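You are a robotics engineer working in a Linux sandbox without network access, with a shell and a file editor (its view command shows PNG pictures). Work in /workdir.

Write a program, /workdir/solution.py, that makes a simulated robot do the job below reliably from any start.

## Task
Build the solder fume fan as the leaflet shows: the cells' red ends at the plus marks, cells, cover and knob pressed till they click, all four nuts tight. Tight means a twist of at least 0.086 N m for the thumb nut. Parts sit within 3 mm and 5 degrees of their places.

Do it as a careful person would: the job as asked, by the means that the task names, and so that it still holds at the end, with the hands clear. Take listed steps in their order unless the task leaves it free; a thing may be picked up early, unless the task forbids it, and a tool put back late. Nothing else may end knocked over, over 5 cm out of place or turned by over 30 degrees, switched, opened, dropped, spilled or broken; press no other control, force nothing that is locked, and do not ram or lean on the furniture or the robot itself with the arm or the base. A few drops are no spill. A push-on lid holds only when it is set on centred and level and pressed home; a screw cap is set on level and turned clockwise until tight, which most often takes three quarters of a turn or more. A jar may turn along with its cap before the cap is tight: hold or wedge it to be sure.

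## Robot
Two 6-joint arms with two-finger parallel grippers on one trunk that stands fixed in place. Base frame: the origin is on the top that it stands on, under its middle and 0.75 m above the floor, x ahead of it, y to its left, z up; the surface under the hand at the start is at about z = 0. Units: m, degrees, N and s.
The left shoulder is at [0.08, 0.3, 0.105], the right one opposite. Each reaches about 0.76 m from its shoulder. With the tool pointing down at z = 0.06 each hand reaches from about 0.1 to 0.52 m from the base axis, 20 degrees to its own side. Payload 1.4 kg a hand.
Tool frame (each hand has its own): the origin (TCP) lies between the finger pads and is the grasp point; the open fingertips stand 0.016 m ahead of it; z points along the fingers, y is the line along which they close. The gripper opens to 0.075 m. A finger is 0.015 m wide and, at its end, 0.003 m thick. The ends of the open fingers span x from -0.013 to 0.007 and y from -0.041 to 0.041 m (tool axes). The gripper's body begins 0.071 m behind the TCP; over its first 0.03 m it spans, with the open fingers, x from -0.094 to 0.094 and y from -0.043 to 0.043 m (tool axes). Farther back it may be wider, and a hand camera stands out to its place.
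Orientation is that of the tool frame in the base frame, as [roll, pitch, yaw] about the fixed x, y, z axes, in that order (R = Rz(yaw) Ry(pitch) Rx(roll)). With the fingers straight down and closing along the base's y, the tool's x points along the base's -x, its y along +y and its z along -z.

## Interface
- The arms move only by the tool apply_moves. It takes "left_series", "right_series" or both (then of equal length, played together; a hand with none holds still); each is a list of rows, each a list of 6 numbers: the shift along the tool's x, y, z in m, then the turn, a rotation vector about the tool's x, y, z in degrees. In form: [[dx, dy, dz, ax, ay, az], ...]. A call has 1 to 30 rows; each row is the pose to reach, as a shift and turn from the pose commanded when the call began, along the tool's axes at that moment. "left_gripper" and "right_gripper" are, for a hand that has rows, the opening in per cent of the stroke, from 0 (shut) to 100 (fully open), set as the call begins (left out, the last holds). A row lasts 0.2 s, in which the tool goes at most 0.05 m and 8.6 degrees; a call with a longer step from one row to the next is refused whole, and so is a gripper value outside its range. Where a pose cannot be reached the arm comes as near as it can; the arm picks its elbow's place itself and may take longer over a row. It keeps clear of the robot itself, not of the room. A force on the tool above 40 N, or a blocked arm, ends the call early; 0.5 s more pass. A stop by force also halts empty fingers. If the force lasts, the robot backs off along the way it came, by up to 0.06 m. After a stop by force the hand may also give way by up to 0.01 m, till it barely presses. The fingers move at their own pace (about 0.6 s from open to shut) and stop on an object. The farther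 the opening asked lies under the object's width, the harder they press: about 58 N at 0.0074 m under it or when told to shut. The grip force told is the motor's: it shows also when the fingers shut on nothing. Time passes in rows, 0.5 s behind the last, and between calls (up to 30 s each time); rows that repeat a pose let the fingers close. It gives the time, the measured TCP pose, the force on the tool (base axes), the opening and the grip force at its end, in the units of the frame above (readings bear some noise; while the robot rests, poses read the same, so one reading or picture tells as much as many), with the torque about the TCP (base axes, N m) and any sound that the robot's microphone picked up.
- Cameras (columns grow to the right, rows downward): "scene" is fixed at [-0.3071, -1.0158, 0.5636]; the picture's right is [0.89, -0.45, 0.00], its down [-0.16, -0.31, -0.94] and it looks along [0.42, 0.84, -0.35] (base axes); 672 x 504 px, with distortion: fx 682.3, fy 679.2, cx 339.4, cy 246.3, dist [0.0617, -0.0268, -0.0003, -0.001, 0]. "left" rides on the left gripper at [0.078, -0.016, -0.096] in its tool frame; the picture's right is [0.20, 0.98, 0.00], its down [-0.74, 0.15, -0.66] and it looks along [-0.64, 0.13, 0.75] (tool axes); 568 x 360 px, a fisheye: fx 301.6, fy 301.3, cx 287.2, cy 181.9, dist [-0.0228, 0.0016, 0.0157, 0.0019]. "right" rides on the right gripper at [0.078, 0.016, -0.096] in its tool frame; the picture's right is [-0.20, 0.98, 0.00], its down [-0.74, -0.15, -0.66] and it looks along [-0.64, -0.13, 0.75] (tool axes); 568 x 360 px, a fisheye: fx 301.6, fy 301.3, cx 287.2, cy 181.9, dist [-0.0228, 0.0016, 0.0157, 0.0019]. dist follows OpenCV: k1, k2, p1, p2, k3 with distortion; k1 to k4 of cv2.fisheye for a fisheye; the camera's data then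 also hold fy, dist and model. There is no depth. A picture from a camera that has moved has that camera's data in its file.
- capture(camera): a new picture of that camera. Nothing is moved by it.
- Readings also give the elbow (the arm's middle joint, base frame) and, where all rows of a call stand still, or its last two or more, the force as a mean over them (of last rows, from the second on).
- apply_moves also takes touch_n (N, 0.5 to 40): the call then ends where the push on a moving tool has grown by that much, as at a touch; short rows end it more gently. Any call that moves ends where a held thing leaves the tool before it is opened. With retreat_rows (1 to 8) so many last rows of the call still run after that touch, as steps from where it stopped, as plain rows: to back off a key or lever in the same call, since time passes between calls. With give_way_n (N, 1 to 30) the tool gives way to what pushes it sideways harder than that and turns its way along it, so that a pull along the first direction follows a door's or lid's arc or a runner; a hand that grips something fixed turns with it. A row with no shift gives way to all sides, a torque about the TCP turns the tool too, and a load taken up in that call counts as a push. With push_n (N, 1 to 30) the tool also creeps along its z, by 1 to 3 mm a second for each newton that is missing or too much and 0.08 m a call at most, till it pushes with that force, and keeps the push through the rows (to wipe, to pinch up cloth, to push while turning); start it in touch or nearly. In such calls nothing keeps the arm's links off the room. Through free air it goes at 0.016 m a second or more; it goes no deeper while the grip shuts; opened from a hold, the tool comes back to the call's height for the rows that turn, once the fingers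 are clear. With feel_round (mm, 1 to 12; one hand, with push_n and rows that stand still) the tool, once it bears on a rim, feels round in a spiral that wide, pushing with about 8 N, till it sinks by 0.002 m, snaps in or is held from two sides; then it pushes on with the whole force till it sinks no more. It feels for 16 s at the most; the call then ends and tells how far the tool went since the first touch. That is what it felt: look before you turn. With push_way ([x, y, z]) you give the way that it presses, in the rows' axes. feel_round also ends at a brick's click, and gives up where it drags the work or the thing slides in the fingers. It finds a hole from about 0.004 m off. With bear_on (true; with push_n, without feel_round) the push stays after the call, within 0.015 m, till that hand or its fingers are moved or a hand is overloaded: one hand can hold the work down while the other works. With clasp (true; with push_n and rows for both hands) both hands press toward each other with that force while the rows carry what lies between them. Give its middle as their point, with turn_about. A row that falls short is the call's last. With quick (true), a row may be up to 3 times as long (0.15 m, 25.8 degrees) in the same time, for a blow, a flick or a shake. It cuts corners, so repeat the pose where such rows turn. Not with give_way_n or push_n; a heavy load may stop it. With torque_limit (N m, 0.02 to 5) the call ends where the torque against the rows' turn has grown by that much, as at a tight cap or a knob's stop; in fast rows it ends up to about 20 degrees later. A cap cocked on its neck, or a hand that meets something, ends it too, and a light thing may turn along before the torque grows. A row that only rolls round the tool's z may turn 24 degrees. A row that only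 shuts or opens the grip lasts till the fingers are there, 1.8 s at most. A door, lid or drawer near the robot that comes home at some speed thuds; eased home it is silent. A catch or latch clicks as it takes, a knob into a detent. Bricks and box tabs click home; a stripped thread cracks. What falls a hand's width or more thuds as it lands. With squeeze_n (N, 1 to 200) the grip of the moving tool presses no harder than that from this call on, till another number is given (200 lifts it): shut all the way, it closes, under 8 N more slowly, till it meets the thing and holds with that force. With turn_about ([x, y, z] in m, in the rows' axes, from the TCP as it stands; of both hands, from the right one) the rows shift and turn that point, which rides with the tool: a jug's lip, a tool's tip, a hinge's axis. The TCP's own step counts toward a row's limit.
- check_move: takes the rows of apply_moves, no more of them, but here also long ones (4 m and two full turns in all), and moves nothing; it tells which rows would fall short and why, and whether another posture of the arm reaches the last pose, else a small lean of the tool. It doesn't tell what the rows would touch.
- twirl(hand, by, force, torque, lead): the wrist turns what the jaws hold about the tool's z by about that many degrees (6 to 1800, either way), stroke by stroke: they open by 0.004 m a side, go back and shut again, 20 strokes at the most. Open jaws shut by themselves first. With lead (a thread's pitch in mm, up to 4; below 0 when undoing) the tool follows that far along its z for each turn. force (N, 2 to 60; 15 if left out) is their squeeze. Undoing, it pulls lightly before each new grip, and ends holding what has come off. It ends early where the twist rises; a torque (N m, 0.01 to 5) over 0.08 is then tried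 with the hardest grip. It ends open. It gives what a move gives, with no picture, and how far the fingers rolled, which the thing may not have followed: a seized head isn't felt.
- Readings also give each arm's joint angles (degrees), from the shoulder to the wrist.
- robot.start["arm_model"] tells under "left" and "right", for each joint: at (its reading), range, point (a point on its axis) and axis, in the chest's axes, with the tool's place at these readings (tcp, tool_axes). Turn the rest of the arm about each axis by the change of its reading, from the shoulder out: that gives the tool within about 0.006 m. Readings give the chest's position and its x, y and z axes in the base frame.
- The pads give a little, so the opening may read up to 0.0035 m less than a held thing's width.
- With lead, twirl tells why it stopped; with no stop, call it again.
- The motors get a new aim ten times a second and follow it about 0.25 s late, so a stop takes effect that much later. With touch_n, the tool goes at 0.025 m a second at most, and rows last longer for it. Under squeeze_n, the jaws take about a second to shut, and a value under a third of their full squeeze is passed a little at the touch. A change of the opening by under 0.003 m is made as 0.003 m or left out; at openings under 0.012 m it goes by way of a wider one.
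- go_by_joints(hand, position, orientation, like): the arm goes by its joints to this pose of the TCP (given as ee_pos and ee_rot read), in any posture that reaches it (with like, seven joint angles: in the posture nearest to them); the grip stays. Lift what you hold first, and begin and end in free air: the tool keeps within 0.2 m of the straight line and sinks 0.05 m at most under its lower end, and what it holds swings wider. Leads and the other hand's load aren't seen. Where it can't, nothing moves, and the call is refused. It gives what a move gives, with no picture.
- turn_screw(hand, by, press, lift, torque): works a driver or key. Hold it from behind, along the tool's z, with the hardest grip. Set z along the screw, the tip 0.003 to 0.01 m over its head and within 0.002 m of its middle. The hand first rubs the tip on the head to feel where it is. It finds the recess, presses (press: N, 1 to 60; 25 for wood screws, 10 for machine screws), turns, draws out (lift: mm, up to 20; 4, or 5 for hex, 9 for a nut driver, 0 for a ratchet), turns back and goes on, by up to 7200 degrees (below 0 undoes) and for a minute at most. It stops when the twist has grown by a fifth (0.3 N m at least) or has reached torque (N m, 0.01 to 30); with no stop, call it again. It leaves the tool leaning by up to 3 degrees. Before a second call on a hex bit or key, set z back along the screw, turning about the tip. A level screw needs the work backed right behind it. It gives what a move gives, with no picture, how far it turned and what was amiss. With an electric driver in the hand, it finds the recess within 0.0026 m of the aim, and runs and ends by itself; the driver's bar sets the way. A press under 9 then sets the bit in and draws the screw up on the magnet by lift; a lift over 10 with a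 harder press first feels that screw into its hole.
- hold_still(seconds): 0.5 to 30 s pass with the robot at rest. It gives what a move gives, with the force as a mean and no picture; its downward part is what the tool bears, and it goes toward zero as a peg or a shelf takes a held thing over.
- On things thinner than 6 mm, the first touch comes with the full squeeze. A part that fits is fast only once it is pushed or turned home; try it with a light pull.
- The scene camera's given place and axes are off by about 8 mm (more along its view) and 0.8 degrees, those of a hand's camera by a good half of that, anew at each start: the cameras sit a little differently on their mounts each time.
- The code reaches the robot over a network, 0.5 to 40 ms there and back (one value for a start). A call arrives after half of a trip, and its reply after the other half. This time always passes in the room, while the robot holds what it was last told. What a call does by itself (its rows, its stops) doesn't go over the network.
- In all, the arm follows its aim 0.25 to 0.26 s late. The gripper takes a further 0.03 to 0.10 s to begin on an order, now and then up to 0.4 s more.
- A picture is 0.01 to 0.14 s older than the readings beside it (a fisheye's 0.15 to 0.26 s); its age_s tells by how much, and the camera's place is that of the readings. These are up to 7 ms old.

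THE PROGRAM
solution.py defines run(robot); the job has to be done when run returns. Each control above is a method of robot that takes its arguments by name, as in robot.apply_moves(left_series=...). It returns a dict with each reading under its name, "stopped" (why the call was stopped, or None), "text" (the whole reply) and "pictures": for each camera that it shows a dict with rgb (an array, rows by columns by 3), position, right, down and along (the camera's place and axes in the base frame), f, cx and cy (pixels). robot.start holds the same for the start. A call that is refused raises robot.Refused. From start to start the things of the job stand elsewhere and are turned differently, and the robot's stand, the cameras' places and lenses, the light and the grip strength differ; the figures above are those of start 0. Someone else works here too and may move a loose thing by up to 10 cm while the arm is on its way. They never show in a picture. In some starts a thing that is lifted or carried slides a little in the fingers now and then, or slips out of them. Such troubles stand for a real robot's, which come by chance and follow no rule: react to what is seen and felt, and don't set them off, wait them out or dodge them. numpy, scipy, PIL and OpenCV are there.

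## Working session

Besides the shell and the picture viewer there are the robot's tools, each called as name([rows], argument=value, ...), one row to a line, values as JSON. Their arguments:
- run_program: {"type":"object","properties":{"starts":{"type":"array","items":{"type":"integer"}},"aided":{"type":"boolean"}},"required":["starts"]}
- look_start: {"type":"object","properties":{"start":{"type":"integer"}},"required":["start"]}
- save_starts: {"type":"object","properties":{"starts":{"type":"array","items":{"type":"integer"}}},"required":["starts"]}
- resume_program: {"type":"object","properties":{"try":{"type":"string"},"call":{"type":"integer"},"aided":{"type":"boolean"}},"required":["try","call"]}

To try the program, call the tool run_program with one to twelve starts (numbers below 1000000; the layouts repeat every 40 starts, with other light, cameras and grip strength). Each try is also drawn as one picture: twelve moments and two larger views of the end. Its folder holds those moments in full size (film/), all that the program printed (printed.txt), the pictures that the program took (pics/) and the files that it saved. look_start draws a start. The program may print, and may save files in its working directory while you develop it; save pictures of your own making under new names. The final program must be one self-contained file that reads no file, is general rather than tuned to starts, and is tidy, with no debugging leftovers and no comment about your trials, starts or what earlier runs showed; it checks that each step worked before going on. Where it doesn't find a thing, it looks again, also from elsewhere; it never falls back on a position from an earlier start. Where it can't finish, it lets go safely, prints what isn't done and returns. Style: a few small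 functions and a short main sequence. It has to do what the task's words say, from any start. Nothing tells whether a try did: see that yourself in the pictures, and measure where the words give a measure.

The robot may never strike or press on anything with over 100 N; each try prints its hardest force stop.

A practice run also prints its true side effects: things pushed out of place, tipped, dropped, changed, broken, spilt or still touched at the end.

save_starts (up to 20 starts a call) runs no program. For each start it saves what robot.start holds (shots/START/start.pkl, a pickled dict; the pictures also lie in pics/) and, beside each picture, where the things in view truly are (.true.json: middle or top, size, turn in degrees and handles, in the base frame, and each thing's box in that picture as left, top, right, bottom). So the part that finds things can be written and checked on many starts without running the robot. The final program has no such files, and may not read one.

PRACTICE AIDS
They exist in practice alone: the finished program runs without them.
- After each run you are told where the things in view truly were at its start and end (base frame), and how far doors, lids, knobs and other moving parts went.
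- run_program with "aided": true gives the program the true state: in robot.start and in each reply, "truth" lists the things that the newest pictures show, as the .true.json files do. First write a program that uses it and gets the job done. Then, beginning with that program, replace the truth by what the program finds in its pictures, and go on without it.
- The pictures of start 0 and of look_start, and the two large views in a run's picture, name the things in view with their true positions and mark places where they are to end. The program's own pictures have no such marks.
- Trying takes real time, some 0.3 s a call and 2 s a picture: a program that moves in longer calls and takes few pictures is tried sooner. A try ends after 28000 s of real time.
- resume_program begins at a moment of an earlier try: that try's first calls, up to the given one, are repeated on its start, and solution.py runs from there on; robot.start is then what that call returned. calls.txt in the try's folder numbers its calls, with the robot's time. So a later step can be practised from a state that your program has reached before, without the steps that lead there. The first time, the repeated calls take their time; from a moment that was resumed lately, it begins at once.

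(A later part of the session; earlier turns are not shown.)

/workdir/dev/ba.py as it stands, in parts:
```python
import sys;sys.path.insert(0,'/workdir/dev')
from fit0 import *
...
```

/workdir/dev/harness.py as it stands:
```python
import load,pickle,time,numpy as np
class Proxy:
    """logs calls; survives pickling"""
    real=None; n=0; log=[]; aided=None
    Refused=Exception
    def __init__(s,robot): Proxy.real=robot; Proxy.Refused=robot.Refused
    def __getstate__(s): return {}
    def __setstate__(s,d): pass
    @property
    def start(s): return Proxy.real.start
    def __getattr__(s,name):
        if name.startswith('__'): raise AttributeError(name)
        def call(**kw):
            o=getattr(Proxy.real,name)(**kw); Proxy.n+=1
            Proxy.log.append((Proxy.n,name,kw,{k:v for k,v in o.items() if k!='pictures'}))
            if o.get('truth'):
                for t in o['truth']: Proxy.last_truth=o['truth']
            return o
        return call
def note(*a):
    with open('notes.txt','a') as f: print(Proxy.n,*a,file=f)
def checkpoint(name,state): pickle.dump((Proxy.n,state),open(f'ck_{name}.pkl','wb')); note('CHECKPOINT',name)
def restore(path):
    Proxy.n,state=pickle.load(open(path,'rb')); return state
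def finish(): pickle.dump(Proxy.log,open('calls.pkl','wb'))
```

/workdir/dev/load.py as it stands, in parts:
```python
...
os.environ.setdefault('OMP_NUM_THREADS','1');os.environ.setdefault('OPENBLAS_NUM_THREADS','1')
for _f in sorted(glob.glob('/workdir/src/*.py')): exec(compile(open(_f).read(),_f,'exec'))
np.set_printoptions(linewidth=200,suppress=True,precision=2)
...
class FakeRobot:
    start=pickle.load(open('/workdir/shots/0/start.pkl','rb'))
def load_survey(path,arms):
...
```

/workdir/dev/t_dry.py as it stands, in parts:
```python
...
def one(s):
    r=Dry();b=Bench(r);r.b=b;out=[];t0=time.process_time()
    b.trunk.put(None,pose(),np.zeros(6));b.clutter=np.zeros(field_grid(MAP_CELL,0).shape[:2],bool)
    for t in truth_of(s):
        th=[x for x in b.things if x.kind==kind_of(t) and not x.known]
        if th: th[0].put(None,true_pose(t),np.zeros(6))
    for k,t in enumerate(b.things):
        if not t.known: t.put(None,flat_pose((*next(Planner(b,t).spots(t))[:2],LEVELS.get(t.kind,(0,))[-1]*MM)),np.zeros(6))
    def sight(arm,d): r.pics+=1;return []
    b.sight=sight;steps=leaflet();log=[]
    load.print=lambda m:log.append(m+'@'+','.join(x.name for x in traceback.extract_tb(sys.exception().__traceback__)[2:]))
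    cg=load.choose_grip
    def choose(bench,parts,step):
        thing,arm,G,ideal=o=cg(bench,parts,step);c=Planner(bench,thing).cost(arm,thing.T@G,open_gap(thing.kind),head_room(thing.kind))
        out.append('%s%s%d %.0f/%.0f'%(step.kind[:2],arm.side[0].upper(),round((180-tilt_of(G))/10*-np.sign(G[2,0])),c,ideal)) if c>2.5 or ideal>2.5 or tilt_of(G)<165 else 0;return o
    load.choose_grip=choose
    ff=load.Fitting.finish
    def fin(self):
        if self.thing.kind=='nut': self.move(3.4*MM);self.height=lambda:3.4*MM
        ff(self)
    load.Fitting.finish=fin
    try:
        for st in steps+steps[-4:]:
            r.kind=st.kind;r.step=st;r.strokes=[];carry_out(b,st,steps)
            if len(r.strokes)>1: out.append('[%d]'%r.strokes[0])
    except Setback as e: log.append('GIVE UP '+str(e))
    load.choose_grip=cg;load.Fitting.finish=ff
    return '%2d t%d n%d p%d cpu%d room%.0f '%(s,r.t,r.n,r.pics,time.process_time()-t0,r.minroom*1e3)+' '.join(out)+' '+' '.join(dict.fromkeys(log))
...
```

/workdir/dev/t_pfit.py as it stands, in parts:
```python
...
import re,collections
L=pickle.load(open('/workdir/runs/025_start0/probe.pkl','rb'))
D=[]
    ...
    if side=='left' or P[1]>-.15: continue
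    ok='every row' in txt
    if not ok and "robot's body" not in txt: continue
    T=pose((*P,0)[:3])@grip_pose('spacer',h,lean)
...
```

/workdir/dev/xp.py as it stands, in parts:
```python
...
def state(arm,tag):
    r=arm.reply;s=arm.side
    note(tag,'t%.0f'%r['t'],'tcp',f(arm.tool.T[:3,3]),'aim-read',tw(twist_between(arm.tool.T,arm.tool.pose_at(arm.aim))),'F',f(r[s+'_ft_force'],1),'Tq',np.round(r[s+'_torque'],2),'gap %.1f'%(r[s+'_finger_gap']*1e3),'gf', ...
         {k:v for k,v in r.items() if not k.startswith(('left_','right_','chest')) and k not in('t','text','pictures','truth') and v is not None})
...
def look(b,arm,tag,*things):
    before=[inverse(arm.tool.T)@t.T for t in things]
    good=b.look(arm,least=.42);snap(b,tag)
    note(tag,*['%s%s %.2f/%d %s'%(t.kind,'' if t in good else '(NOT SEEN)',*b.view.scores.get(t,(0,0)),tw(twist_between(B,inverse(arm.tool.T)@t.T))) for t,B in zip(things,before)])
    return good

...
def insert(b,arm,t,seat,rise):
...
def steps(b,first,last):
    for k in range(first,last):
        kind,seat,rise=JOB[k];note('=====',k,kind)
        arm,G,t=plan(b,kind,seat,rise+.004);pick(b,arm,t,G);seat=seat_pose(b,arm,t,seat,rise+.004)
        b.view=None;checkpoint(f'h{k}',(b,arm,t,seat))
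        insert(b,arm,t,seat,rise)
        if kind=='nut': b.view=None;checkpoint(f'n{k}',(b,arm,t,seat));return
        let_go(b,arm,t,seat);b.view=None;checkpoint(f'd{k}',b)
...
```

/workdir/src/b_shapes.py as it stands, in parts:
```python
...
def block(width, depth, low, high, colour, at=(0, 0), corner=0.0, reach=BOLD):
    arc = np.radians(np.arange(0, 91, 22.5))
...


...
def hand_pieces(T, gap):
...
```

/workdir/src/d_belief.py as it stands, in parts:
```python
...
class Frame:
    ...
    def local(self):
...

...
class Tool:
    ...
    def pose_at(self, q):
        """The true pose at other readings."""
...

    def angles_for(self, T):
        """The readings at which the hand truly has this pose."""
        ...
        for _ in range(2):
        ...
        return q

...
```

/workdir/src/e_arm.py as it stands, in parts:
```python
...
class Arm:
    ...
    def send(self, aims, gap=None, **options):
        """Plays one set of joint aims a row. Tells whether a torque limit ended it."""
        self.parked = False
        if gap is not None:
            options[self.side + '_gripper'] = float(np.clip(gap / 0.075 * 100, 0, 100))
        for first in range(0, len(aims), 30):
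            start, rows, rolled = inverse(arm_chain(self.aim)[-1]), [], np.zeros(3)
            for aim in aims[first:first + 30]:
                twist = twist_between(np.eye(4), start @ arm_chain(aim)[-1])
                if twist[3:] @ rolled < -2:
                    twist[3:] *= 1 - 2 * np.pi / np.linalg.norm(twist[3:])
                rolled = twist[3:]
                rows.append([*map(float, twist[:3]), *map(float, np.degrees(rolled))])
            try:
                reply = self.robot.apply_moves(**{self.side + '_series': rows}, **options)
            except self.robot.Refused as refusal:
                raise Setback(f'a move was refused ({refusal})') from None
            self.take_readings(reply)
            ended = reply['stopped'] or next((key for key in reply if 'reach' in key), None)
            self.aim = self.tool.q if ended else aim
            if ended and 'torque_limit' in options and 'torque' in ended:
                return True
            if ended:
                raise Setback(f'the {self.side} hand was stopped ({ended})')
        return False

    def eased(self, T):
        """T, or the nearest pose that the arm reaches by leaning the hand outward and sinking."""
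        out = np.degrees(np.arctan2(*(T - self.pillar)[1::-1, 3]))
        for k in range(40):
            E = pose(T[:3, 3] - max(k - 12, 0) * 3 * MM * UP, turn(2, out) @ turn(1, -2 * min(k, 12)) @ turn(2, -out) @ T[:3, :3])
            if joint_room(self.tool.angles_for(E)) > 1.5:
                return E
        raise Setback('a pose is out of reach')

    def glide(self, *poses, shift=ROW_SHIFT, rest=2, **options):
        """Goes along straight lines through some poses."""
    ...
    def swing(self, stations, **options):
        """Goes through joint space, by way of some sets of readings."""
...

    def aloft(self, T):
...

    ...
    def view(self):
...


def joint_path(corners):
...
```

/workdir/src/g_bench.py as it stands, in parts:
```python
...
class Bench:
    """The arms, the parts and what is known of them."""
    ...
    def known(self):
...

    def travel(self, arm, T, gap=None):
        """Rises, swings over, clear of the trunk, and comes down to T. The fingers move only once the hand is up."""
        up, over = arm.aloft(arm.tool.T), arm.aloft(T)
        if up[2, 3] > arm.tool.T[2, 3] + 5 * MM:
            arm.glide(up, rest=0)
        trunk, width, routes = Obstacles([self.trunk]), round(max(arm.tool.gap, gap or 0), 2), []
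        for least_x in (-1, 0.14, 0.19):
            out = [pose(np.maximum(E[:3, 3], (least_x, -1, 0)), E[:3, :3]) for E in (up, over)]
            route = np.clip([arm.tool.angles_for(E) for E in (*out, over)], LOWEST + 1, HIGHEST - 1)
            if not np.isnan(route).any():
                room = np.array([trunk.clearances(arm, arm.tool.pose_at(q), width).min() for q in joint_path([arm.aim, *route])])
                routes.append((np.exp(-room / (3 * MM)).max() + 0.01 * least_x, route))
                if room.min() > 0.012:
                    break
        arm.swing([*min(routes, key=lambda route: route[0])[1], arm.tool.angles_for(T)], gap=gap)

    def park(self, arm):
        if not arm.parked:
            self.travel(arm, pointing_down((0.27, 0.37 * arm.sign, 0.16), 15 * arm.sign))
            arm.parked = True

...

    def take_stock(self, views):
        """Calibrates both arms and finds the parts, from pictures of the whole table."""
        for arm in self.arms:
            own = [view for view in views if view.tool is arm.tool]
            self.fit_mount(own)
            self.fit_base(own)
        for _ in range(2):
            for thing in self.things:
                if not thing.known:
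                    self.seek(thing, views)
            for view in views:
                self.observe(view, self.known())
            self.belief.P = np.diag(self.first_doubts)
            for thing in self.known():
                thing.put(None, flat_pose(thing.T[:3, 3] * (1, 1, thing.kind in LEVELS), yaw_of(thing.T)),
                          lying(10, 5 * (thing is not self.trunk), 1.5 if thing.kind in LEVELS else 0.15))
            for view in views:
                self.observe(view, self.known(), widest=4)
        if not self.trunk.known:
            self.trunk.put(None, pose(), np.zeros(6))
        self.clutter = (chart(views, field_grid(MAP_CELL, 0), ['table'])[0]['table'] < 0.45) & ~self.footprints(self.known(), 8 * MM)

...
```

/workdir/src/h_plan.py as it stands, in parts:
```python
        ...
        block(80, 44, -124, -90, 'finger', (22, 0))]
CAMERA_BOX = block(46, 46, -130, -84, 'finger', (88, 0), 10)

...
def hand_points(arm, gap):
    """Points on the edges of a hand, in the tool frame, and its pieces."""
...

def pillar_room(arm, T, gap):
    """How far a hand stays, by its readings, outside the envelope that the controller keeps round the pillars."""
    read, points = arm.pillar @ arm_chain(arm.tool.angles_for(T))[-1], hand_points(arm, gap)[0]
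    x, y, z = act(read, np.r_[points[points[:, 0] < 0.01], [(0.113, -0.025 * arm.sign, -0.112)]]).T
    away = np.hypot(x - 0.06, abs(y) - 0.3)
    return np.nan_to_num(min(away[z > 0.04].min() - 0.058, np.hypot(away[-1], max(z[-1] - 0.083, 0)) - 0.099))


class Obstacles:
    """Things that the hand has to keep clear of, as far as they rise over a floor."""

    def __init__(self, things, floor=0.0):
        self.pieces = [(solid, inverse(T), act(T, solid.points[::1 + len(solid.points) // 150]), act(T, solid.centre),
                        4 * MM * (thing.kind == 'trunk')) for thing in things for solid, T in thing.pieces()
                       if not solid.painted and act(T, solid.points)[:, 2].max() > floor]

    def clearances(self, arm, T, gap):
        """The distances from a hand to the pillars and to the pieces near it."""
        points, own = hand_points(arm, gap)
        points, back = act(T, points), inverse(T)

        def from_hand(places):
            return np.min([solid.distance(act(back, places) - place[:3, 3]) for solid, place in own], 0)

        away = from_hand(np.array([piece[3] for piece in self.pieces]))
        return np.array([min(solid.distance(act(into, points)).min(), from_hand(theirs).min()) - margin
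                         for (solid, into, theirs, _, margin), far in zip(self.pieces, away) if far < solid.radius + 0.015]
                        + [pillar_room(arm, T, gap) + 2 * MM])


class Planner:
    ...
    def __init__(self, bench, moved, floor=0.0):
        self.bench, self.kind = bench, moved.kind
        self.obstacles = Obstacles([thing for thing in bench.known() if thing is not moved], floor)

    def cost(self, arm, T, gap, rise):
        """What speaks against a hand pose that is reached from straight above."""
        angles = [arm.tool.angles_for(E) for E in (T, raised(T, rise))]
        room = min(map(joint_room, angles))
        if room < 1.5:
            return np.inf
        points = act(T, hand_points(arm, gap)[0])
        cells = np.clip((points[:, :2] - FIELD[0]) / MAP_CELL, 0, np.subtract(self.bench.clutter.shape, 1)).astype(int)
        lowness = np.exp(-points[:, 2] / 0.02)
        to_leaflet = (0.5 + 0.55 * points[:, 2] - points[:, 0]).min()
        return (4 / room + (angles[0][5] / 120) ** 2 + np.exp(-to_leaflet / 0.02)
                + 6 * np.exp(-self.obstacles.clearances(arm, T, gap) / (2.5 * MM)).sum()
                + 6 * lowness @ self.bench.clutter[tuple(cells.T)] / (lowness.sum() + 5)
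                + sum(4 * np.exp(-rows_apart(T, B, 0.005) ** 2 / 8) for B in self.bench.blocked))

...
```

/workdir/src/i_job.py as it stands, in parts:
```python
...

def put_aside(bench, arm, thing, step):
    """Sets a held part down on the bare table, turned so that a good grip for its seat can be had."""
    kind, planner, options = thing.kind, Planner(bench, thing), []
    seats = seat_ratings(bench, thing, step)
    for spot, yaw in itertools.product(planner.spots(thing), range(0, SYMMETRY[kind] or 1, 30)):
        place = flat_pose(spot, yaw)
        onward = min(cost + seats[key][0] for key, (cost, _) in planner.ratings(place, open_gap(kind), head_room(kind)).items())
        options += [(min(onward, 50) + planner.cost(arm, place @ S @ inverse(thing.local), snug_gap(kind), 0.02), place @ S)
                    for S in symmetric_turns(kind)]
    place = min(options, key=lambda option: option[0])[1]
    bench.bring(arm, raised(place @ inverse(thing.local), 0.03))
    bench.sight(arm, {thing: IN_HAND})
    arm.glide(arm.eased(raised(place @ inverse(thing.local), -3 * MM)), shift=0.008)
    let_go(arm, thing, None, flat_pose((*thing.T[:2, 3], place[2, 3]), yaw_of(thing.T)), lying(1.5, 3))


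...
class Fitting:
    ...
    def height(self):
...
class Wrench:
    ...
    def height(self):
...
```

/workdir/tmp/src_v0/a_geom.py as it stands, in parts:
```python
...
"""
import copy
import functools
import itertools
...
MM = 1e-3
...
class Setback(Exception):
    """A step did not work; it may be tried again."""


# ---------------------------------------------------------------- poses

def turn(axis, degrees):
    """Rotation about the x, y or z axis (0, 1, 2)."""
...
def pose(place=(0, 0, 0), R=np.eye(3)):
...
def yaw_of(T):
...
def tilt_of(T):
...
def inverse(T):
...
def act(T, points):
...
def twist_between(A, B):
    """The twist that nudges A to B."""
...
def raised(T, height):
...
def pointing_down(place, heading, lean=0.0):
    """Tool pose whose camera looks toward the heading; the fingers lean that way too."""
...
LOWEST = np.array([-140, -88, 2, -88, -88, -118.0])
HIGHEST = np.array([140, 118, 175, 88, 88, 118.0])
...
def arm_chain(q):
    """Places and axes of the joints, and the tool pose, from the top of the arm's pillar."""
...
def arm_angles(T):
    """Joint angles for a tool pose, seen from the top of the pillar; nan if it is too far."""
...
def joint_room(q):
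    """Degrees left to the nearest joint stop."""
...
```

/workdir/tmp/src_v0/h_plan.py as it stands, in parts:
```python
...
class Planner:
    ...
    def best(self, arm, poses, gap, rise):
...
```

```bash
cd /workdir && cat > solution.py <<'EOF'
import sys; sys.path.insert(0,'/workdir/dev')
from load import *
def run(robot):
    b=Bench(robot);out=[];b.trunk.put(None,pose(),np.zeros(6));rng=np.random.default_rng(0)
    for arm in b.arms: b.travel(arm,pointing_down((.29,.3*arm.sign,.12),0),gap=.024)
    arm=b.arms[1]
    def probe(T):
            q=arm_angles(inverse(arm.pillar)@T)
            if joint_room(q)<1.5: return
            d=T[:3,3]*(1,1,0)-(.06,-.3,0);r=np.linalg.norm(d);d/=r
            A=pose(T[:3,3]+max(.23-r,.01)*d,T[:3,:3]);qa=np.clip(arm_angles(inverse(arm.pillar)@A),LOWEST+2,HIGHEST-2)
            if np.isnan(qa).any(): qa=q
            Ts=[arm_chain(arm.aim+(qa-arm.aim)*s)[-1] for s in (.33,.66,1)]+[arm_chain(q)[-1]]
            S=inverse(arm_chain(arm.aim)[-1]);rows=[]
            for E in Ts:
                t=twist_between(np.eye(4),S@E);rows.append([*map(float,t[:3]),*map(float,np.degrees(t[3:]))])
            try: r=robot.check_move(**{arm.side+'_series':rows});txt=r['text']
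            except robot.Refused as e: txt='REFUSED '+str(e)
            out.append((T,q,txt))
    while len(out)<420:
        pan=rng.uniform(-30,90);r=rng.uniform(.06,.15)
        probe(pointing_down((.06+r*np.cos(np.radians(pan)),-.3+r*np.sin(np.radians(pan)),rng.uniform(.03,.15)),pan+rng.normal()*45,rng.choice([-20,-10,0,0,10])))
    pickle.dump(out,open('probe.pkl','wb'))
EOF
```

```text
(no output)
```

run_program(starts=[0])

```text
start 0: the program ran to its end; ended at 22 s after 424 calls; force stops 0; side effects: none; picture: runs/026_start0/film.png
truly, at the start (base frame, m): fume fan base middle [0.19, -0.067, 0.037], turned -170.0 degrees; rubber spacer middle [0.224, 0.082, 0.005], turned 175.0 degrees; rubber spacer middle [0.174, 0.088, 0.005], turned 149.0 degrees; rubber spacer middle [0.181, 0.051, 0.005], turned 111.0 degrees; rubber spacer middle [0.32, -0.083, 0.005], turned 92.0 degrees; square fan middle [0.465, 0.112, 0.013], turned -55.0 degrees; filter frame middle [0.471, -0.158, 0.006], turned -156.0 degrees; carbon filter middle [0.042, -0.099, 0.005], turned -76.0 degrees; fan guard middle [0.368, 0.022, 0.016], turned -92.0 degrees; round cell middle [0.352, 0.121, 0.014], turned -92.0 degrees; round cell middle [0.39, 0.12, 0.014], turned 88.0 degrees; thumb nut middle [0.135, 0.119, 0.006], turned 124.0 degrees; thumb nut middle [0.123, 0.021, 0.006], turned -149.0 degrees; thumb nut middle [0.195, 0.136, 0.006], turned -33.0 degrees; thumb nut middle [0.273, 0.154, 0.006], turned 137.0 degrees; cell cover middle [0.34, -0.17, 0.012], turned -139.0 degrees
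truly, at the end (base frame, m): fume fan base middle [0.19, -0.067, 0.037], turned -170.0 degrees; rubber spacer middle [0.224, 0.082, 0.005], turned 175.0 degrees; rubber spacer middle [0.174, 0.088, 0.005], turned 149.0 degrees; rubber spacer middle [0.181, 0.051, 0.005], turned 111.0 degrees; rubber spacer middle [0.32, -0.083, 0.005], turned 92.0 degrees; square fan middle [0.465, 0.112, 0.013], turned -55.0 degrees; filter frame middle [0.471, -0.158, 0.006], turned -156.0 degrees; carbon filter middle [0.042, -0.099, 0.005], turned -76.0 degrees; fan guard middle [0.368, 0.022, 0.016], turned -92.0 degrees; round cell middle [0.352, 0.121, 0.014], turned -92.0 degrees; round cell middle [0.39, 0.12, 0.014], turned 88.0 degrees; thumb nut middle [0.135, 0.119, 0.006], turned 124.0 degrees; thumb nut middle [0.123, 0.021, 0.006], turned -149.0 degrees; thumb nut middle [0.195, 0.136, 0.006], turned -33.0 degrees; thumb nut middle [0.273, 0.154, 0.006], turned 137.0 degrees; cell cover middle [0.34, -0.17, 0.012], turned -139.0 degrees
```

```bash
cd /workdir/dev && cat > t_pfit2.py <<'EOF'
from load import *
import re,collections
L=pickle.load(open('/workdir/runs/026_start0/probe.pkl','rb'))
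print(collections.Counter(re.sub(r'[\d.]+','#',t)[:230] for _,_,t in L).most_common(8))
D=[(('every row' in t),T,q,t) for T,q,t in L if 'every row' in t or (t.split('short: ')[1].startswith('row 4') and 'joint' not in t.split(';')[0])]
for P,side,lean,h,q,txt in pickle.load(open('/workdir/runs/025_start0/probe.pkl','rb')):
    if side=='left' or P[1]>-.15: continue
    if 'every row' in txt or "robot's body" in txt: D.append(('every row' in txt,pose((*P,0)[:3])@pointing_down((0, 0, (2 + 0.08 * lean) * MM), h, lean) @ pose(-FINGER_TIP * MM * UP),q,txt))
F=np.concatenate([act(T,s.points) for s,T in hand_pieces(np.eye(4),.024)[:-1]]+[s.points for s in BODY[:2]])[::3]
Ts=np.array([d[1] for d in D]);ok=np.array([d[0] for d in D]);Q=np.array([d[2] for d in D])
X=np.array([act(T,F) for T in Ts])*1e3-(60,-300,0);Rr=np.hypot(X[...,0],X[...,1]);Z=X[...,2]
ch=np.array([arm_chain(q)[0] for q in Q])*1e3+(0,0,105)
def seg(c,a,b):
    t=np.clip(((c-a)*(b-a)).sum(1)/((b-a)**2).sum(1),0,1);return np.linalg.norm(c-a-t[:,None]*(b-a),axis=1)
def clear(p,parts=False):
    c=Ts[:,:3,:3]@(p[:3]*MM)+Ts[:,:3,3];c=c*1e3-(60,-300,0)
    a=np.hypot(np.hypot(c[:,0],c[:,1]),np.maximum(c[:,2]-p[3],0))-p[4]
    f=np.hypot(Rr,np.maximum(np.maximum(Z-p[3],p[7]-Z),0)).min(1)-p[5]
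    u=seg(c,ch[:,1],ch[:,2])-p[6]
    return np.c_[a,f,u] if parts else np.minimum(np.minimum(a,f),u)
def loss(p): return np.logaddexp(0,-clear(p)*np.where(ok,1,-1)/1.5).sum()
from scipy.optimize import minimize
p=np.array([113,25,-112,83,97,58,60,40.])
for k in range(3): r=minimize(loss,p,method='Powell' if k%2 else 'Nelder-Mead',options=dict(maxfev=1500));p=r.x;print(r.fun,p,((clear(p)>0)!=ok).sum(),ok.sum(),len(ok))
C=clear(p,True)
for d,c in zip(D,C):
    if (c.min()>0)!=d[0]: print(d[0],d[1][:3,3]*1e3,c,d[3][-90:] if not d[0] else '')
print(np.sort(C[ok,2])[:10]+p[6])
EOF
python t_pfit2.py
```

```text
[('every row is in reach', 235), ("right hand would fall short: row # (row #: the arm would meet the robot's body; short by # m and # degrees; no clear posture reaches the last pose from here)", 98), ("right hand would fall short: row # (row #: the arm would meet the robot's body; short by # m and # degrees; no clear posture reaches the last pose from here; it does with the tool turned by [-#, #, #] degrees about the base axes)", 41), ("right hand would fall short: row # (row #: the arm would meet the robot's body; short by # m and # degrees; no clear posture reaches the last pose from here; it does with the tool turned by [-#, -#, #] degrees about the base axes)", 12), ("right hand would fall short: row # (row #: the arm would meet the robot's body; short by # m and # degrees; no clear posture reaches the last pose from here; it does with the tool turned by [-#, #, -#] degrees about the base axes)", 9), ("right hand would fall short: row # (row #: the arm would meet the robot's body; short by # m and # degrees; no clear posture reaches the last pose from here; it does with the tool turned by [-#, -#, -#] degrees about the base axes", 6), ("right hand would fall short: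 row #, # (row #: the arm would meet the robot's body; short by # m and # degrees; no clear posture reaches the last pose from here)", 5), ("right hand would fall short: row # (row #: the arm would meet the robot's body; short by # m and # degrees; no clear posture reaches the last pose from here; it does with the tool turned by [#, #, #] degrees about the base axes)", 5)]
182.5101110220043 [  89.9    19.61 -136.9   107.79   86.19   62.05   62.17   37.62] 44 276 805
182.49238116116703 [  89.82   19.57 -136.8   107.9    86.29   62.04   62.13   37.6 ] 43 276 805
182.4770551780776 [  89.39   19.55 -136.42  107.77   86.1    62.05   62.24   37.24] 45 276 805
False [  78.09 -167.8    30.33] [115.7   23.16 127.3 ]  from here; it does with the tool turned by [-14.0, 6.0, 0.0] degrees about the base axes)
True [  78.32 -221.67  104.78] [80.79 -2.4  42.82] 
True [ 173.96 -353.48  103.72] [30.39 50.01 -2.11] 
False [  67.85 -189.68   61.06] [68.63 11.56 75.38]  body; short by 0.022 m and 0.0 degrees; no clear posture reaches the last pose from here)
False [  64.21 -188.65   30.77] [31.03 37.89  5.18]  body; short by 0.011 m and 0.0 degrees; no clear posture reaches the last pose from here)
False [  65.15 -187.03   68.36] [46.38 38.52 17.5 ]  body; short by 0.014 m and 0.0 degrees; no clear posture reaches the last pose from here)
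False [  61.63 -169.7    88.26] [80.43 55.77 14.13]  body; short by 0.096 m and 0.0 degrees; another posture of the arm reaches the last pose)
False [  89.97 -226.33   39.02] [34.11  0.02 17.54]  body; short by 0.036 m and 0.0 degrees; no clear posture reaches the last pose from here)
False [ 144.58 -292.17   73.32] [41.13  0.78 29.13]  from here; it does with the tool turned by [-13.0, 8.0, 0.0] degrees about the base axes)
False [  88.95 -221.83   48.28] [37.45  5.01 10.9 ]  body; short by 0.033 m and 0.0 degrees; no clear posture reaches the last pose from here)
False [ 164.72 -285.43  101.32] [31.77 25.75  0.84]  body; short by 0.006 m and 0.0 degrees; another posture of the arm reaches the last pose)
False [ 138.09 -282.39   63.82] [40.44  2.5  18.91]  from here; it does with the tool turned by [-13.0, 6.0, 3.0] degrees about the base axes)
False [ 132.63 -278.87  121.46] [64.64  2.36 34.34] from here; it does with the tool turned by [-3.0, -15.0, 0.0] degrees about the base axes)
False [ 111.59 -211.68   69.11] [70.33 22.53 40.05]  from here; it does with the tool turned by [3.0, -15.0, 0.0] degrees about the base axes)
False [ 119.46 -203.54   54.84] [77.78  2.32 84.75]  body; short by 0.014 m and 0.0 degrees; no clear posture reaches the last pose from here)
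False [  93.86 -189.17   53.27] [36.3   7.84 48.84]  body; short by 0.011 m and 0.0 degrees; no clear posture reaches the last pose from here)
True [ 175.94 -309.79   89.63] [36.33 41.04 -2.44] 
True [  96.28 -194.08   91.93] [36.44 42.39 -6.61] 
False [  61.   -175.     70.75] [86.85 45.1  56.62] from here; it does with the tool turned by [-11.0, -9.0, 5.0] degrees about the base axes)
False [  60.72 -201.86  111.42] [86.43 22.93  5.66] s body; short by 0.13 m and 3.0 degrees; another posture of the arm reaches the last pose)
False [ 103.27 -196.32   54.16] [26.28 15.22 23.07]  body; short by 0.012 m and 0.0 degrees; no clear posture reaches the last pose from here)
True [ 160.85 -309.88   59.44] [78.81 -1.26 90.17] 
False [ 119.07 -206.85   32.96] [78.65  2.58 92.63]  body; short by 0.023 m and 0.0 degrees; no clear posture reaches the last pose from here)
True [ 161.31 -287.41   73.43] [54.17 28.34 -1.85] 
True [ 148.64 -285.96  102.92] [75.01 12.44 -0.11] 
False [  95.28 -228.04   70.37] [24.57  6.54  0.43]  body; short by 0.026 m and 0.0 degrees; no clear posture reaches the last pose from here)
True [ 130.87 -292.87   15.44] [14.16 -6.   10.35] 
True [ 131.74 -291.74   15.44] [ 7.46 -0.73 -0.73] 
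True [ 135.42 -326.29   15.44] [22.5  -0.12 20.38] 
True [ 137.87 -324.87   15.44] [ 8.29 10.46 -3.16] 
True [ 135.39 -323.41   16.96] [ 8.11 -0.89 11.98] 
True [ 121.74 -227.26   15.44] [13.08 25.   -1.6 ] 
True [ 121.74 -232.74   15.44] [42.46 -2.78 46.13] 
True [ 119.68 -230.72   16.96] [34.23 -1.78 43.44] 
True [ 145.   -263.53   15.44] [ 7.16  4.32 -0.11] 
True [ 147.74 -273.74   15.44] [42.28 -2.12 45.76] 
True [ 145.   -266.22   16.96] [ 7.2  -4.87 11.32] 
True [ 146.96 -270.96   16.96] [33.69 -1.18 42.74] 
False [ 145. -269.   18.] [ 0.62  5.17 12.14]  body; short by 0.006 m and 0.0 degrees; another posture of the arm reaches the last pose)
True [ 160.   -294.53   15.44] [22.99 -1.72 23.79] 
True [ 160.   -305.47   15.44] [54.32 -0.98 60.33] 
False [ 165.29 -301.42   15.44] [17.17 35.69  0.01]  body; short by 0.003 m and 0.0 degrees; another posture of the arm reaches the last pose)
True [ 160.   -297.22   16.96] [31.16 -5.35 41.42] 
True [ 160. -300.   18.] [ 4.58 -0.08 16.85] 
True [ 160. -300.   18.] [36.35 -0.08 51.67] 
[55.63 59.08 59.8  60.13 60.39 60.64 61.51 62.13 62.13 62.44]
```

```bash
cd /workdir/dev && python - <<'EOF'
s=open('t_pfit2.py').read();s=s[:s.index('def clear(')].replace("print(coll","(coll")
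s+='''
from scipy.optimize import minimize
def clear(p,parts=False):
    out=[]
    for S in p[4:].reshape(-1,4):
        c=(Ts[:,:3,:3]@(S[:3]*MM)+Ts[:,:3,3])*1e3-(60,-300,0)
        out+=[np.hypot(np.hypot(c[:,0],c[:,1]),np.maximum(np.maximum(c[:,2]-p[0],p[1]-c[:,2]),0))-50-S[3],seg(c,ch[:,1]+p[3]/264*(ch[:,2]-ch[:,1]),ch[:,2])-p[2]-S[3]]
    out=np.array(out).T
    return out if parts else -np.log(np.exp(-np.clip(out,-50,80)).sum(1))
def loss(p): return np.logaddexp(0,-clear(p)*np.where(ok,1,-1)/1.5).sum()+1e-3*((p-p0)**2).sum()
rng=np.random.default_rng(0);best=None
for k in range(8):
    p0=np.array([100,30,30,0, 90,20,-130,35, -60,0,-80,35, 0,0,-30,15, -44,0,-150,30, 0,0,-80,30.]);p=p0+rng.normal(size=len(p0))*10
    r=minimize(loss,p,method='BFGS');p=r.x;print(round(r.fun),p.round(),((clear(p)>0)!=ok).sum(),ok.sum(),len(ok))
    if best is None or r.fun<best.fun: best=r
C=clear(best.x,True)
for d,c in zip(D,C):
    if (c.min()>0)!=d[0] and abs(c.min())>3: print(d[0],d[1][:3,3]*1e3,d[2].round(),c.round())
'''
open('t_pfit3.py','w').write(s)
EOF
python t_pfit3.py
```

```text
156 [ 103.   30.   52.   32.   86.   20. -133.   11.  -51.  -21. -110.   58.    2.  -11.  -30.   19.  -44.   -0. -150.   30.  -19.    2.  -86.   56.] 39 276 805
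163 [ 100.   30.   58.   35.   86.   20. -134.    5.  -60.    0.  -80.   35.   -4.   -3.  -68.   35.  -44.   -0. -150.   30.  -35.    0.  -99.   60.] 36 276 805
142 [ 144.   69.   45.  -10.   90.   20. -138.   18.  -23.    3.  -57.   44.   44.  -44.  -13.  -22.  -44.    0. -150.   30.  -43.  -28.  -80.   35.] 37 276 805
163 [ 100.   30.   58.   35.   86.   20. -134.    5.  -60.    0.  -80.   35.   -4.   -3.  -68.   35.  -44.   -0. -150.   30.  -35.    0.  -99.   60.] 36 276 805
156 [ 103.   30.   52.   32.   86.   20. -133.   11.  -51.  -21. -110.   58.    2.  -11.  -30.   19.  -44.    0. -150.   30.  -19.    2.  -86.   56.] 39 276 805
153 [ 100.   30.   54.   17.   86.   19. -132.    9.  -54.  -17. -103.   53.   -7.   -4.  -55.   33.  -44.   -0. -150.   30.  -18.    4.  -80.   44.] 34 276 805
173 [ 135.   30.   53.   41.   87.   20. -135.   10.  -60.   -0.  -80.   35.   -1.   -0.  -30.   14.  -44.    0. -150.   30.  -24.   -0.  -89.   61.] 45 276 805
141 [ 100.   30.   64.   11.   85.   19. -130.   -1.  -44.   -6.  -89.   46.   42.  -45.  -31.  -31.  -44.    0. -150.   30.    4.   23.  -69.    7.] 39 276 805
False [  67.85 -189.68   61.06] [ 69. -31. 141.  69.  -0. -47.] [105.  71.  45.  13.  37.  18.  95.  60.  76.  47.]
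False [  64.21 -188.65   30.77] [ 82.  -1. 135.  66.   2.  -6.] [ 69.   6.  86.  53.  64.  45. 131.  90.  79.  48.]
False [  65.15 -187.03   68.36] [ 79. -15. 133.  72.   2. -13.] [ 85.  17.  79.  45.  51.  22. 130.  88.  77.  44.]
False [  61.63 -169.7    88.26] [ 93.  -2. 122.  80.  -2.   5.] [118.  15. 115.  75. 105.  70. 170. 112. 100.  59.]
False [  89.97 -226.33   39.02] [ 42. -13. 143.  69.   7. -20.] [71. 16. 41. 10. 10.  4. 91. 54. 52. 24.]
False [  93.86 -189.17   53.27] [ 79. -36. 144.  66.   8.  57.] [ 72.  44.  48.  18. 130. 110.  85.  52.  34.   5.]
True [  96.28 -194.08   91.93] [ 73. -26. 132.  74.   0.   6.] [ 75.  -6.  81.  47.  76.  48. 131.  89.  66.  32.]
False [  61.   -175.     70.75] [ 68.  -7. 130.  74.   9. -27.] [124.  56.  86.  51.  55.  23. 140.  94. 102.  68.]
False [  60.72 -201.86  111.42] [ 96. -11. 124.  86.  -2.   6.] [124.   6.  92.  52.  91.  53. 154.  97.  81.  36.]
False [ 103.27 -196.32   54.16] [ 82. -29. 142.  67.   0.  40.] [ 63.  20.  57.  26. 119.  98.  96.  61.  37.   7.]
True [ 160.85 -309.88   59.44] [-27. -36. 144.  72.  -0. -58.] [114.  85.  27.  -5.  42.  27.  80.  46.  69.  41.]
True [ 132.34 -324.05   60.54] [-32. -25. 141.  73.   2. -14.] [68.  3. 40.  8. 14. -5. 93. 56. 42. 11.]
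True [ 137.87 -324.87   15.44] [-33.  -6. 144.  62.   4. -12.] [46. -4. 52. 24. 26. 32. 94. 59. 53. 28.]
True [ 145.   -266.22   16.96] [ 51. -24. 151.  61.  -6.  38.] [ 44.   9.  34.   7. 111. 103.  65.  32.  18.  -4.]
False [ 145. -269.   18.] [  9. -30. 151.  59.  -0. -24.] [37. 10. 31.  4. 14. 37. 66. 33. 45. 22.]
False [ 160. -300.   18.] [ -9. -27. 150.  57.  -0. -21.] [35.  6. 42. 14. 27. 41. 76. 42. 52. 29.]
```

```bash
cd /workdir && cat > dev/ed.py <<'EOF'
def sub(path,a,b,n=1):
    path='/workdir/'+path
    s=open(path).read(); assert s.count(a)>=1,(path,a); assert n==0 or s.count(a)==n,(path,a,s.count(a)); open(path,'w').write(s.replace(a,b))
def cut(path,start,end,new):
    path='/workdir/'+path
    s=open(path).read(); assert s.count(start)==1,(start,s.count(start)); a=s.index(start); b=s.index(end,a+1) if end else len(s); open(path,'w').write(s[:a]+new+s[b:])
EOF
cd dev && python - <<'EOF'
from ed import *
P='src/h_plan.py'
cut(P,'def pillar_room','class Obstacles','''def pillar_room(arm, T, gap):
    """How far a hand stays, by its readings, outside the envelope that the controller keeps round the pillars and the upper arm."""
    joints, _, read = arm_chain(arm.tool.angles_for(T))
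    points, lens = hand_points(arm, gap)[0], act(read, np.array([0.09, -0.02 * arm.sign, -0.136]))
    x, y, z = act(arm.pillar @ read, points[points[:, 0] < 0.01]).T
    hand = np.linalg.norm([x - 0.06, abs(y) - 0.3, z - np.clip(z, 0.038, 0.108)], axis=0).min() - 0.061
    upper_arm = np.linalg.norm(np.linspace(joints[1], joints[2], 20) - lens, axis=1).min() - 0.063
    return np.nan_to_num(np.min([hand, upper_arm, np.linalg.norm(np.maximum(lens, (-1, -1, 0))) - 0.087]))


''')
sub(P,"CAMERA_BOX = block(46, 46, -130, -84, 'finger', (88, 0), 10)","CAMERA_BOX = block(44, 44, -145, -88, 'finger', (86, 0), 10)")
sub(P,'''        self.obstacles = Obstacles([thing for thing in bench.known() if thing is not moved], floor)
''','''        self.obstacles = Obstacles([thing for thing in bench.known() if thing is not moved], floor)
        self.trunk = Obstacles([bench.trunk])
''')
sub(P,'''        return (4 / room + (angles[0][5] / 120) ** 2 + np.exp(-to_leaflet / 0.02)
                + 6 * np.exp(-self.obstacles.clearances(arm, T, gap) / (2.5 * MM)).sum()
''','''        way_down = [self.trunk.clearances(arm, raised(T, z), gap).min() for z in (0.04, 0.08, 0.12) if T[0, 3] < 0.22]
        return (4 / room + (angles[0][5] / 120) ** 2 + np.exp(-to_leaflet / 0.02)
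                + 6 * np.exp(-np.r_[self.obstacles.clearances(arm, T, gap), min(way_down, default=1) + 3 * MM] / (2.5 * MM)).sum()
''')
sub(P,"    return np.nan_to_num(np.min([hand, upper_arm, np.linalg.norm(np.maximum(lens, (-1, -1, 0))) - 0.087]))","    return np.nan_to_num(np.min([hand, upper_arm, np.linalg.norm(np.maximum(lens, (-1, -1, 0))) - 0.087]), nan=1)")
P='src/g_bench.py'
cut(P,'    def travel(','    def park(','''    def routes(self, arm, T, gap):
        """Ways over to T at travelling height, those first that keep clear of the robot's own body."""
        trunk, tight = Obstacles([self.trunk]), []
        ends = arm.aloft(arm.tool.T), arm.aloft(T)
        for least_x, least_y in ((-1, -1), (0.14, -1), (-1, 0.16), (0.2, -1), (0.25, -1)):
            out = [pose((max(E[0, 3], least_x), arm.sign * max(arm.sign * E[1, 3], least_y), E[2, 3]), E[:3, :3]) for E in ends]
            route = np.clip([arm.tool.angles_for(E) for E in (*out, ends[1])], LOWEST + 1, HIGHEST - 1)
            if not np.isnan(route).any():
                room = np.array([trunk.clearances(arm, arm.tool.pose_at(q), gap).min() for q in joint_path([arm.aim, *route])])
                if room.min() > 0.012:
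                    yield route
                else:
                    tight.append((np.exp(-room / (3 * MM)).max() + 0.01 * len(tight), route))
        yield from (route for _, route in sorted(tight, key=lambda option: option[0]))

    def travel(self, arm, T, gap=None):
        """Rises, swings over and comes down to T. The fingers move only once the hand is up."""
        with contextlib.suppress(OutOfReach):
            if arm.aloft(arm.tool.T)[2, 3] > arm.tool.T[2, 3] + 5 * MM:
                arm.glide(arm.aloft(arm.tool.T), rest=0)
        for route in itertools.islice(self.routes(arm, T, round(max(arm.tool.gap, gap or 0), 2)), 3):
            with contextlib.suppress(OutOfReach):
                return arm.swing([*route, arm.tool.angles_for(T)], gap=gap)
        raise OutOfReach('no way leads to a pose')

''')
sub('src/a_geom.py','import copy\n','import contextlib\nimport copy\n')
sub('src/a_geom.py','''    """A step did not work; it may be tried again."""
''','''    """A step did not work; it may be tried again."""


class OutOfReach(Setback):
    """A hand did not get to a pose."""
''')
P='src/e_arm.py'
sub(P,"raise Setback('a pose is out of reach')","raise OutOfReach('a pose is out of reach')",2)
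sub(P,"                raise Setback(f'the {self.side} hand was stopped ({ended})')","                raise (Setback if reply['stopped'] else OutOfReach)(f'the {self.side} hand was stopped ({ended})')")
EOF
time V=1 python t_dry.py 15 23 35 39 1 12 31 37 5 38| cut -c1-250
```

```text
15 t960 n391 p156 cpu32 room-8 spR0 0/5 spR-2 18/1 faL2 0/1 [244] [239] [244] [244] 
23 t946 n390 p156 cpu38 room2 spL0 0/5 faL1 3/2 [239] [239] [239] nuL-2 2/0 [240] 
35 t919 n387 p156 cpu43 room6 spR0 0/5 [239] [244] [239] [234] 
39 t927 n387 p156 cpu41 room0 knL0 0/3 spR0 0/5 [239] [239] [244] [239] 
 1 t941 n389 p156 cpu35 room10 spR0 0/5 faL2 1/2 [234] [239] [234] [234] 
12 t951 n392 p156 cpu41 room9 spL0 0/5 fiR2 1/1 [239] [234] [239] [234] 
31 t966 n397 p156 cpu36 room8 spR0 0/5 [239] [239] [234] [239] 
37 t967 n401 p161 cpu38 room7 spR0 1/5 frL2 1/1 [239] [239] [234] [235] Setback: the cell needs another grip.@mount,__init__
 5 t970 n394 p156 cpu32 room4 spR0 3/5 spR-1 3/1 frL2 1/1 [239] [234] [234] [239] 
38 t945 n392 p156 cpu48 room6 knL-1 1/3 spR0 0/5 [239] [239] [234] [239] 
spacer right ['pick', 'approach', 'bring', 'travel', 'swing'] [ 135.47 -293.47   73.99] [-20.05 -20.96 137.9   77.62   8.07 -11.61] [-0.19  1.23]
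spacer right ['pick', 'approach', 'bring', 'travel', 'swing'] [ 133.24 -292.53   61.73] [-17.6  -16.72 139.41  75.37   6.35 -14.4 ] [-0.95 -2.23]
spacer right ['pick', 'approach', 'bring', 'travel', 'swing'] [ 131.59 -291.98   55.66] [-16.38 -14.6  140.17  74.25   5.49 -15.79] [ 1.78 -4.43]
spacer right ['pick', 'approach', 'bring', 'travel', 'swing'] [ 131.59 -291.98   55.66] [-16.38 -14.6  140.17  74.25   5.49 -15.79] [ 1.78 -4.43]
spacer right ['pick', 'approach', 'bring', 'travel', 'swing'] [ 131.59 -291.98   55.66] [-16.38 -14.6  140.17  74.25   5.49 -15.79] [ 1.78 -4.43]
spacer right ['try_step', 'mount', 'pick', 'approach', 'glide'] [ 131.59 -291.95   49.16] [-16.4  -13.92 141.29  72.46   5.49 -15.78] [ 1.78 -4.49]
spacer right ['try_step', 'mount', 'pick', 'approach', 'glide'] [ 131.59 -291.97   36.16] [-16.43 -12.36 143.43  68.77   5.49 -15.77] [ 1.64 -3.53]
spacer right ['try_step', 'mount', 'pick', 'approach', 'glide'] [ 131.59 -291.98   29.66] [-16.45 -11.49 144.46  66.88   5.48 -15.76] [ 1.64 -2.12]
spacer right ['try_step', 'mount', 'pick', 'approach', 'glide'] [ 131.59 -291.98   29.66] [-16.45 -11.49 144.46  66.88   5.48 -15.76] [ 1.64 -2.12]
spacer right ['try_step', 'mount', 'pick', 'approach', 'glide'] [ 131.59 -291.98   29.66] [-16.45 -11.49 144.46  66.88   5.48 -15.76] [ 1.64 -2.12]
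spacer right ['try_step', 'mount', 'pick', 'approach', 'glide'] [ 131.59 -291.98   27.57] [-16.45 -11.19 144.78  66.27   5.48 -15.76] [ 1.64 -1.65]
spacer right ['try_step', 'mount', 'pick', 'approach', 'glide'] [ 131.59 -291.98   23.4 ] [-16.46 -10.58 145.42  65.02   5.48 -15.75] [ 1.64 -0.68]
spacer right ['carry_out', 'try_step', 'mount', 'pick', 'glide'] [ 131.59 -291.98   39.64] [-16.44 -12.81 142.87  69.77   5.49 -15.77] [ 1.64 -0.25]
spacer right ['carry_out', 'try_step', 'mount', 'pick', 'glide'] [ 131.59 -291.98   47.14] [-16.43 -13.69 141.63  71.89   5.49 -15.78] [ 1.78 -0.65]
spacer right ['carry_out', 'try_step', 'mount', 'pick', 'glide'] [ 131.59 -291.98   47.14] [-16.43 -13.69 141.63  71.89   5.49 -15.78] [ 1.78 -0.65]
spacer right ['carry_out', 'try_step', 'mount', 'pick', 'glide'] [ 131.59 -291.98   47.14] [-16.43 -13.69 141.63  71.89   5.49 -15.78] [ 1.78 -0.65]
spacer right ['mount', 'enter', 'bring', 'travel', 'glide'] [ 131.59 -292.03   53.21] [-17.11 -16.39 141.19  73.22   6.01 -14.87] [-2.13 -0.1 ]
spacer right ['mount', 'enter', 'bring', 'travel', 'glide'] [ 131.59 -292.03   65.35] [-18.65 -21.4  140.06  75.85   7.17 -12.92] [-7.61  1.04]
spacer right ['mount', 'enter', 'bring', 'travel', 'swing'] [ 193.41 -296.89   93.67] [-26.13 -35.02 137.37  66.53  20.46  -5.51] [-4.67  6.29]
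spacer right ['mount', 'enter', 'bring', 'travel', 'swing'] [ 225.6  -295.43   83.67] [-24.17 -33.61 140.4   55.33  23.66  -8.22] [-1.73 11.34]
spacer right ['mount', 'enter', 'bring', 'travel', 'swing'] [ 239.32 -273.74   74.11] [ -1.11 -27.39 136.75  52.68  14.6   16.36] [-5.7   1.32]
spacer right ['mount', 'enter', 'bring', 'travel', 'swing'] [ 239.01 -271.4    74.94] [  2.24 -26.59 135.79  53.71  12.78  20.54] [-0.51  7.33]
real	3m32.570s
user	6m29.148s
sys	0m0.119s
```

```bash
cd /workdir && sed -i "s#for _f in sorted(glob.glob('/workdir/src/\*.py'))#for _f in sorted(glob.glob(os.environ.get('SRC','/workdir/src')+'/*.py'))#" dev/load.py && cat > dev/tr.py <<'EOF'
"""tracing wrapper"""
import load,harness,traceback,resource
from load import *
from harness import Proxy
cv2.setNumThreads(1)
OUT=['notes.txt']
def note(*a):
    t=Proxy.log[-1][3].get('t',0) if Proxy.log else 0
    with open(OUT[0],'a') as f: print('%d t%.0f'%(Proxy.n,t or 0),*a,file=f)
def tw(v): return '[%s|%s]'%(' '.join('%.1f'%x for x in v[:3]*1e3),' '.join('%.1f'%x for x in np.degrees(v[3:])))
def wrap(owner,name,after=None,before=None):
    f=getattr(owner,name)
    def g(*a,**k):
        if before: before(*a,**k)
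        r=f(*a,**k)
        if after: after(r,*a,**k)
        return r
    g.__name__=name;setattr(owner,name,g)
def callers():
    return [f for f in traceback.walk_stack(None) if '/dev/' not in f[0].f_code.co_filename]
def rel(bench,t):
    if t.parent is None: return 'at%s%.0f'%((t.T[:3,3]*1e3).round(1),yaw_of(t.T))
    if t.parent is bench.base: return 'on%s y%.0f t%.1f'%((t.local[:3,3]*1e3).round(1),yaw_of(t.local),tilt_of(t.local))
    return 'in'+tw(bench.belief.x[t.block])
def a_sight(r,bench,arm,doubts):
    fr=[f for f,_ in callers() if f.f_code.co_name not in('require','sight','<listcomp>')][0];L=fr.f_locals
    s=' '.join('%s %.2f/%d %s'%(t.kind,*bench.view.scores.get(t,(-1,0)),rel(bench,t)) for t in doubts)
    note(' ',fr.f_code.co_name,arm.side[0],'f%.2f'%bench.view.scores[arm.tool][0],s,'LOST' if r else '','lastmiss'+tw(L['miss']) if 'miss' in L else '')
def a_send(r,arm,aims,gap=None,**o):
    rep=Proxy.log[-1][3];F=np.array(rep[arm.side+'_ft_force'])
    if rep.get('heard') or np.linalg.norm(F)>14: note('   heard',rep.get('heard'),'F',F)
    if gap is not None and len(aims)<7: note('   grip %.1f -> %.1f %.0fN'%(gap*1e3,arm.tool.gap*1e3,arm.squeeze))
def a_choose(r,bench,parts,step):
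    thing,arm,G,ideal=r;T=thing.T@G
    note(' choose',arm.side,rel(bench,thing),'lean %.0f'%((180-tilt_of(G))*-np.sign(G[2,0])),'head %.0f'%((yaw_of(T)+360)%360-180),'ideal %.1f'%ideal)
def a_stroke(r,w): note('   stroke angle %.0f turned %.0f h %.2f'%(w.angle,w.turned,w.height()*1e3),r,Proxy.log[-1][3]['stopped'] and 'STOP',Proxy.log[-1][3][w.arm.side+'_torque'])
def a_move(r,f,*h,**k):
    if h[-1]<f.step.entry: note('   move %.1f h %.1f'%(h[-1]*1e3,f.height()*1e3),Proxy.log[-1][3][f.arm.side+'_ft_force'],'gap %.1f'%(f.arm.tool.gap*1e3))
STATE={}
def b_step(bench,step,steps):
    STATE.update(bench=bench,steps=steps);note('STEP',steps.index(step),step.kind,'cpu %.0f rss %d'%(time.process_time(),resource.getrusage(0).ru_maxrss/1e3))
    if STATE.get('live'):
        pickle.dump((Proxy.n,bench,steps),open('ck_%d%s.pkl'%(steps.index(step),'b'*step.done),'wb'));harness.finish()
def a_stock(r,bench,views): note('stock',' '.join('%s:%s'%(t.kind,rel(bench,t) if t.known else 'MISSING') for t in bench.things))
def said(*a):
    e=sys.exception();note('!!',*a,'@'+','.join(x.name for x in traceback.extract_tb(e.__traceback__)[1:] if x.name!='g') if e else '');print(Proxy.n,*a)
def install():
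    wrap(Bench,'sight',a_sight);wrap(Arm,'send',a_send);wrap(load,'choose_grip',a_choose);wrap(Wrench,'stroke',a_stroke);wrap(Fitting,'move',a_move)
    wrap(load,'carry_out',before=b_step);wrap(Bench,'take_stock',a_stock);load.print=said
    wrap(Bench,'find',lambda r,b,t:note(' found',t.kind,rel(b,t)),lambda b,t:note(' find',t.kind));wrap(load,'put_aside',before=lambda b,a,t,s:note(' aside',t.kind))
def go(robot,main=None):
    install();STATE['live']=True;open('src.txt','w').write(os.environ.get('SRC',''))
    pickle.dump({k:v for k,v in robot.start.items() if k!='pictures'},open('start.pkl','wb'))
    try: (main or load.run)(Proxy(robot))
    except Exception: note('CRASH',traceback.format_exc());raise
    finally: harness.finish()
EOF
cat > dev/mk.sh <<'EOF'
#!/bin/bash
# snapshot src and write a tracing solution.py
cd /workdir; d=/workdir/tmp/snap_$(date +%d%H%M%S); cp -r src $d
cat > solution.py <<E
import sys,os; sys.path.insert(0,'/workdir/dev'); os.environ['SRC']='$d'
import tr
def run(robot): tr.go(robot)
E
echo $d
EOF
chmod +x dev/mk.sh; dev/mk.sh; cd dev; python -c "import tr; tr.install()"
```

```text
/workdir/tmp/snap_26134159
```

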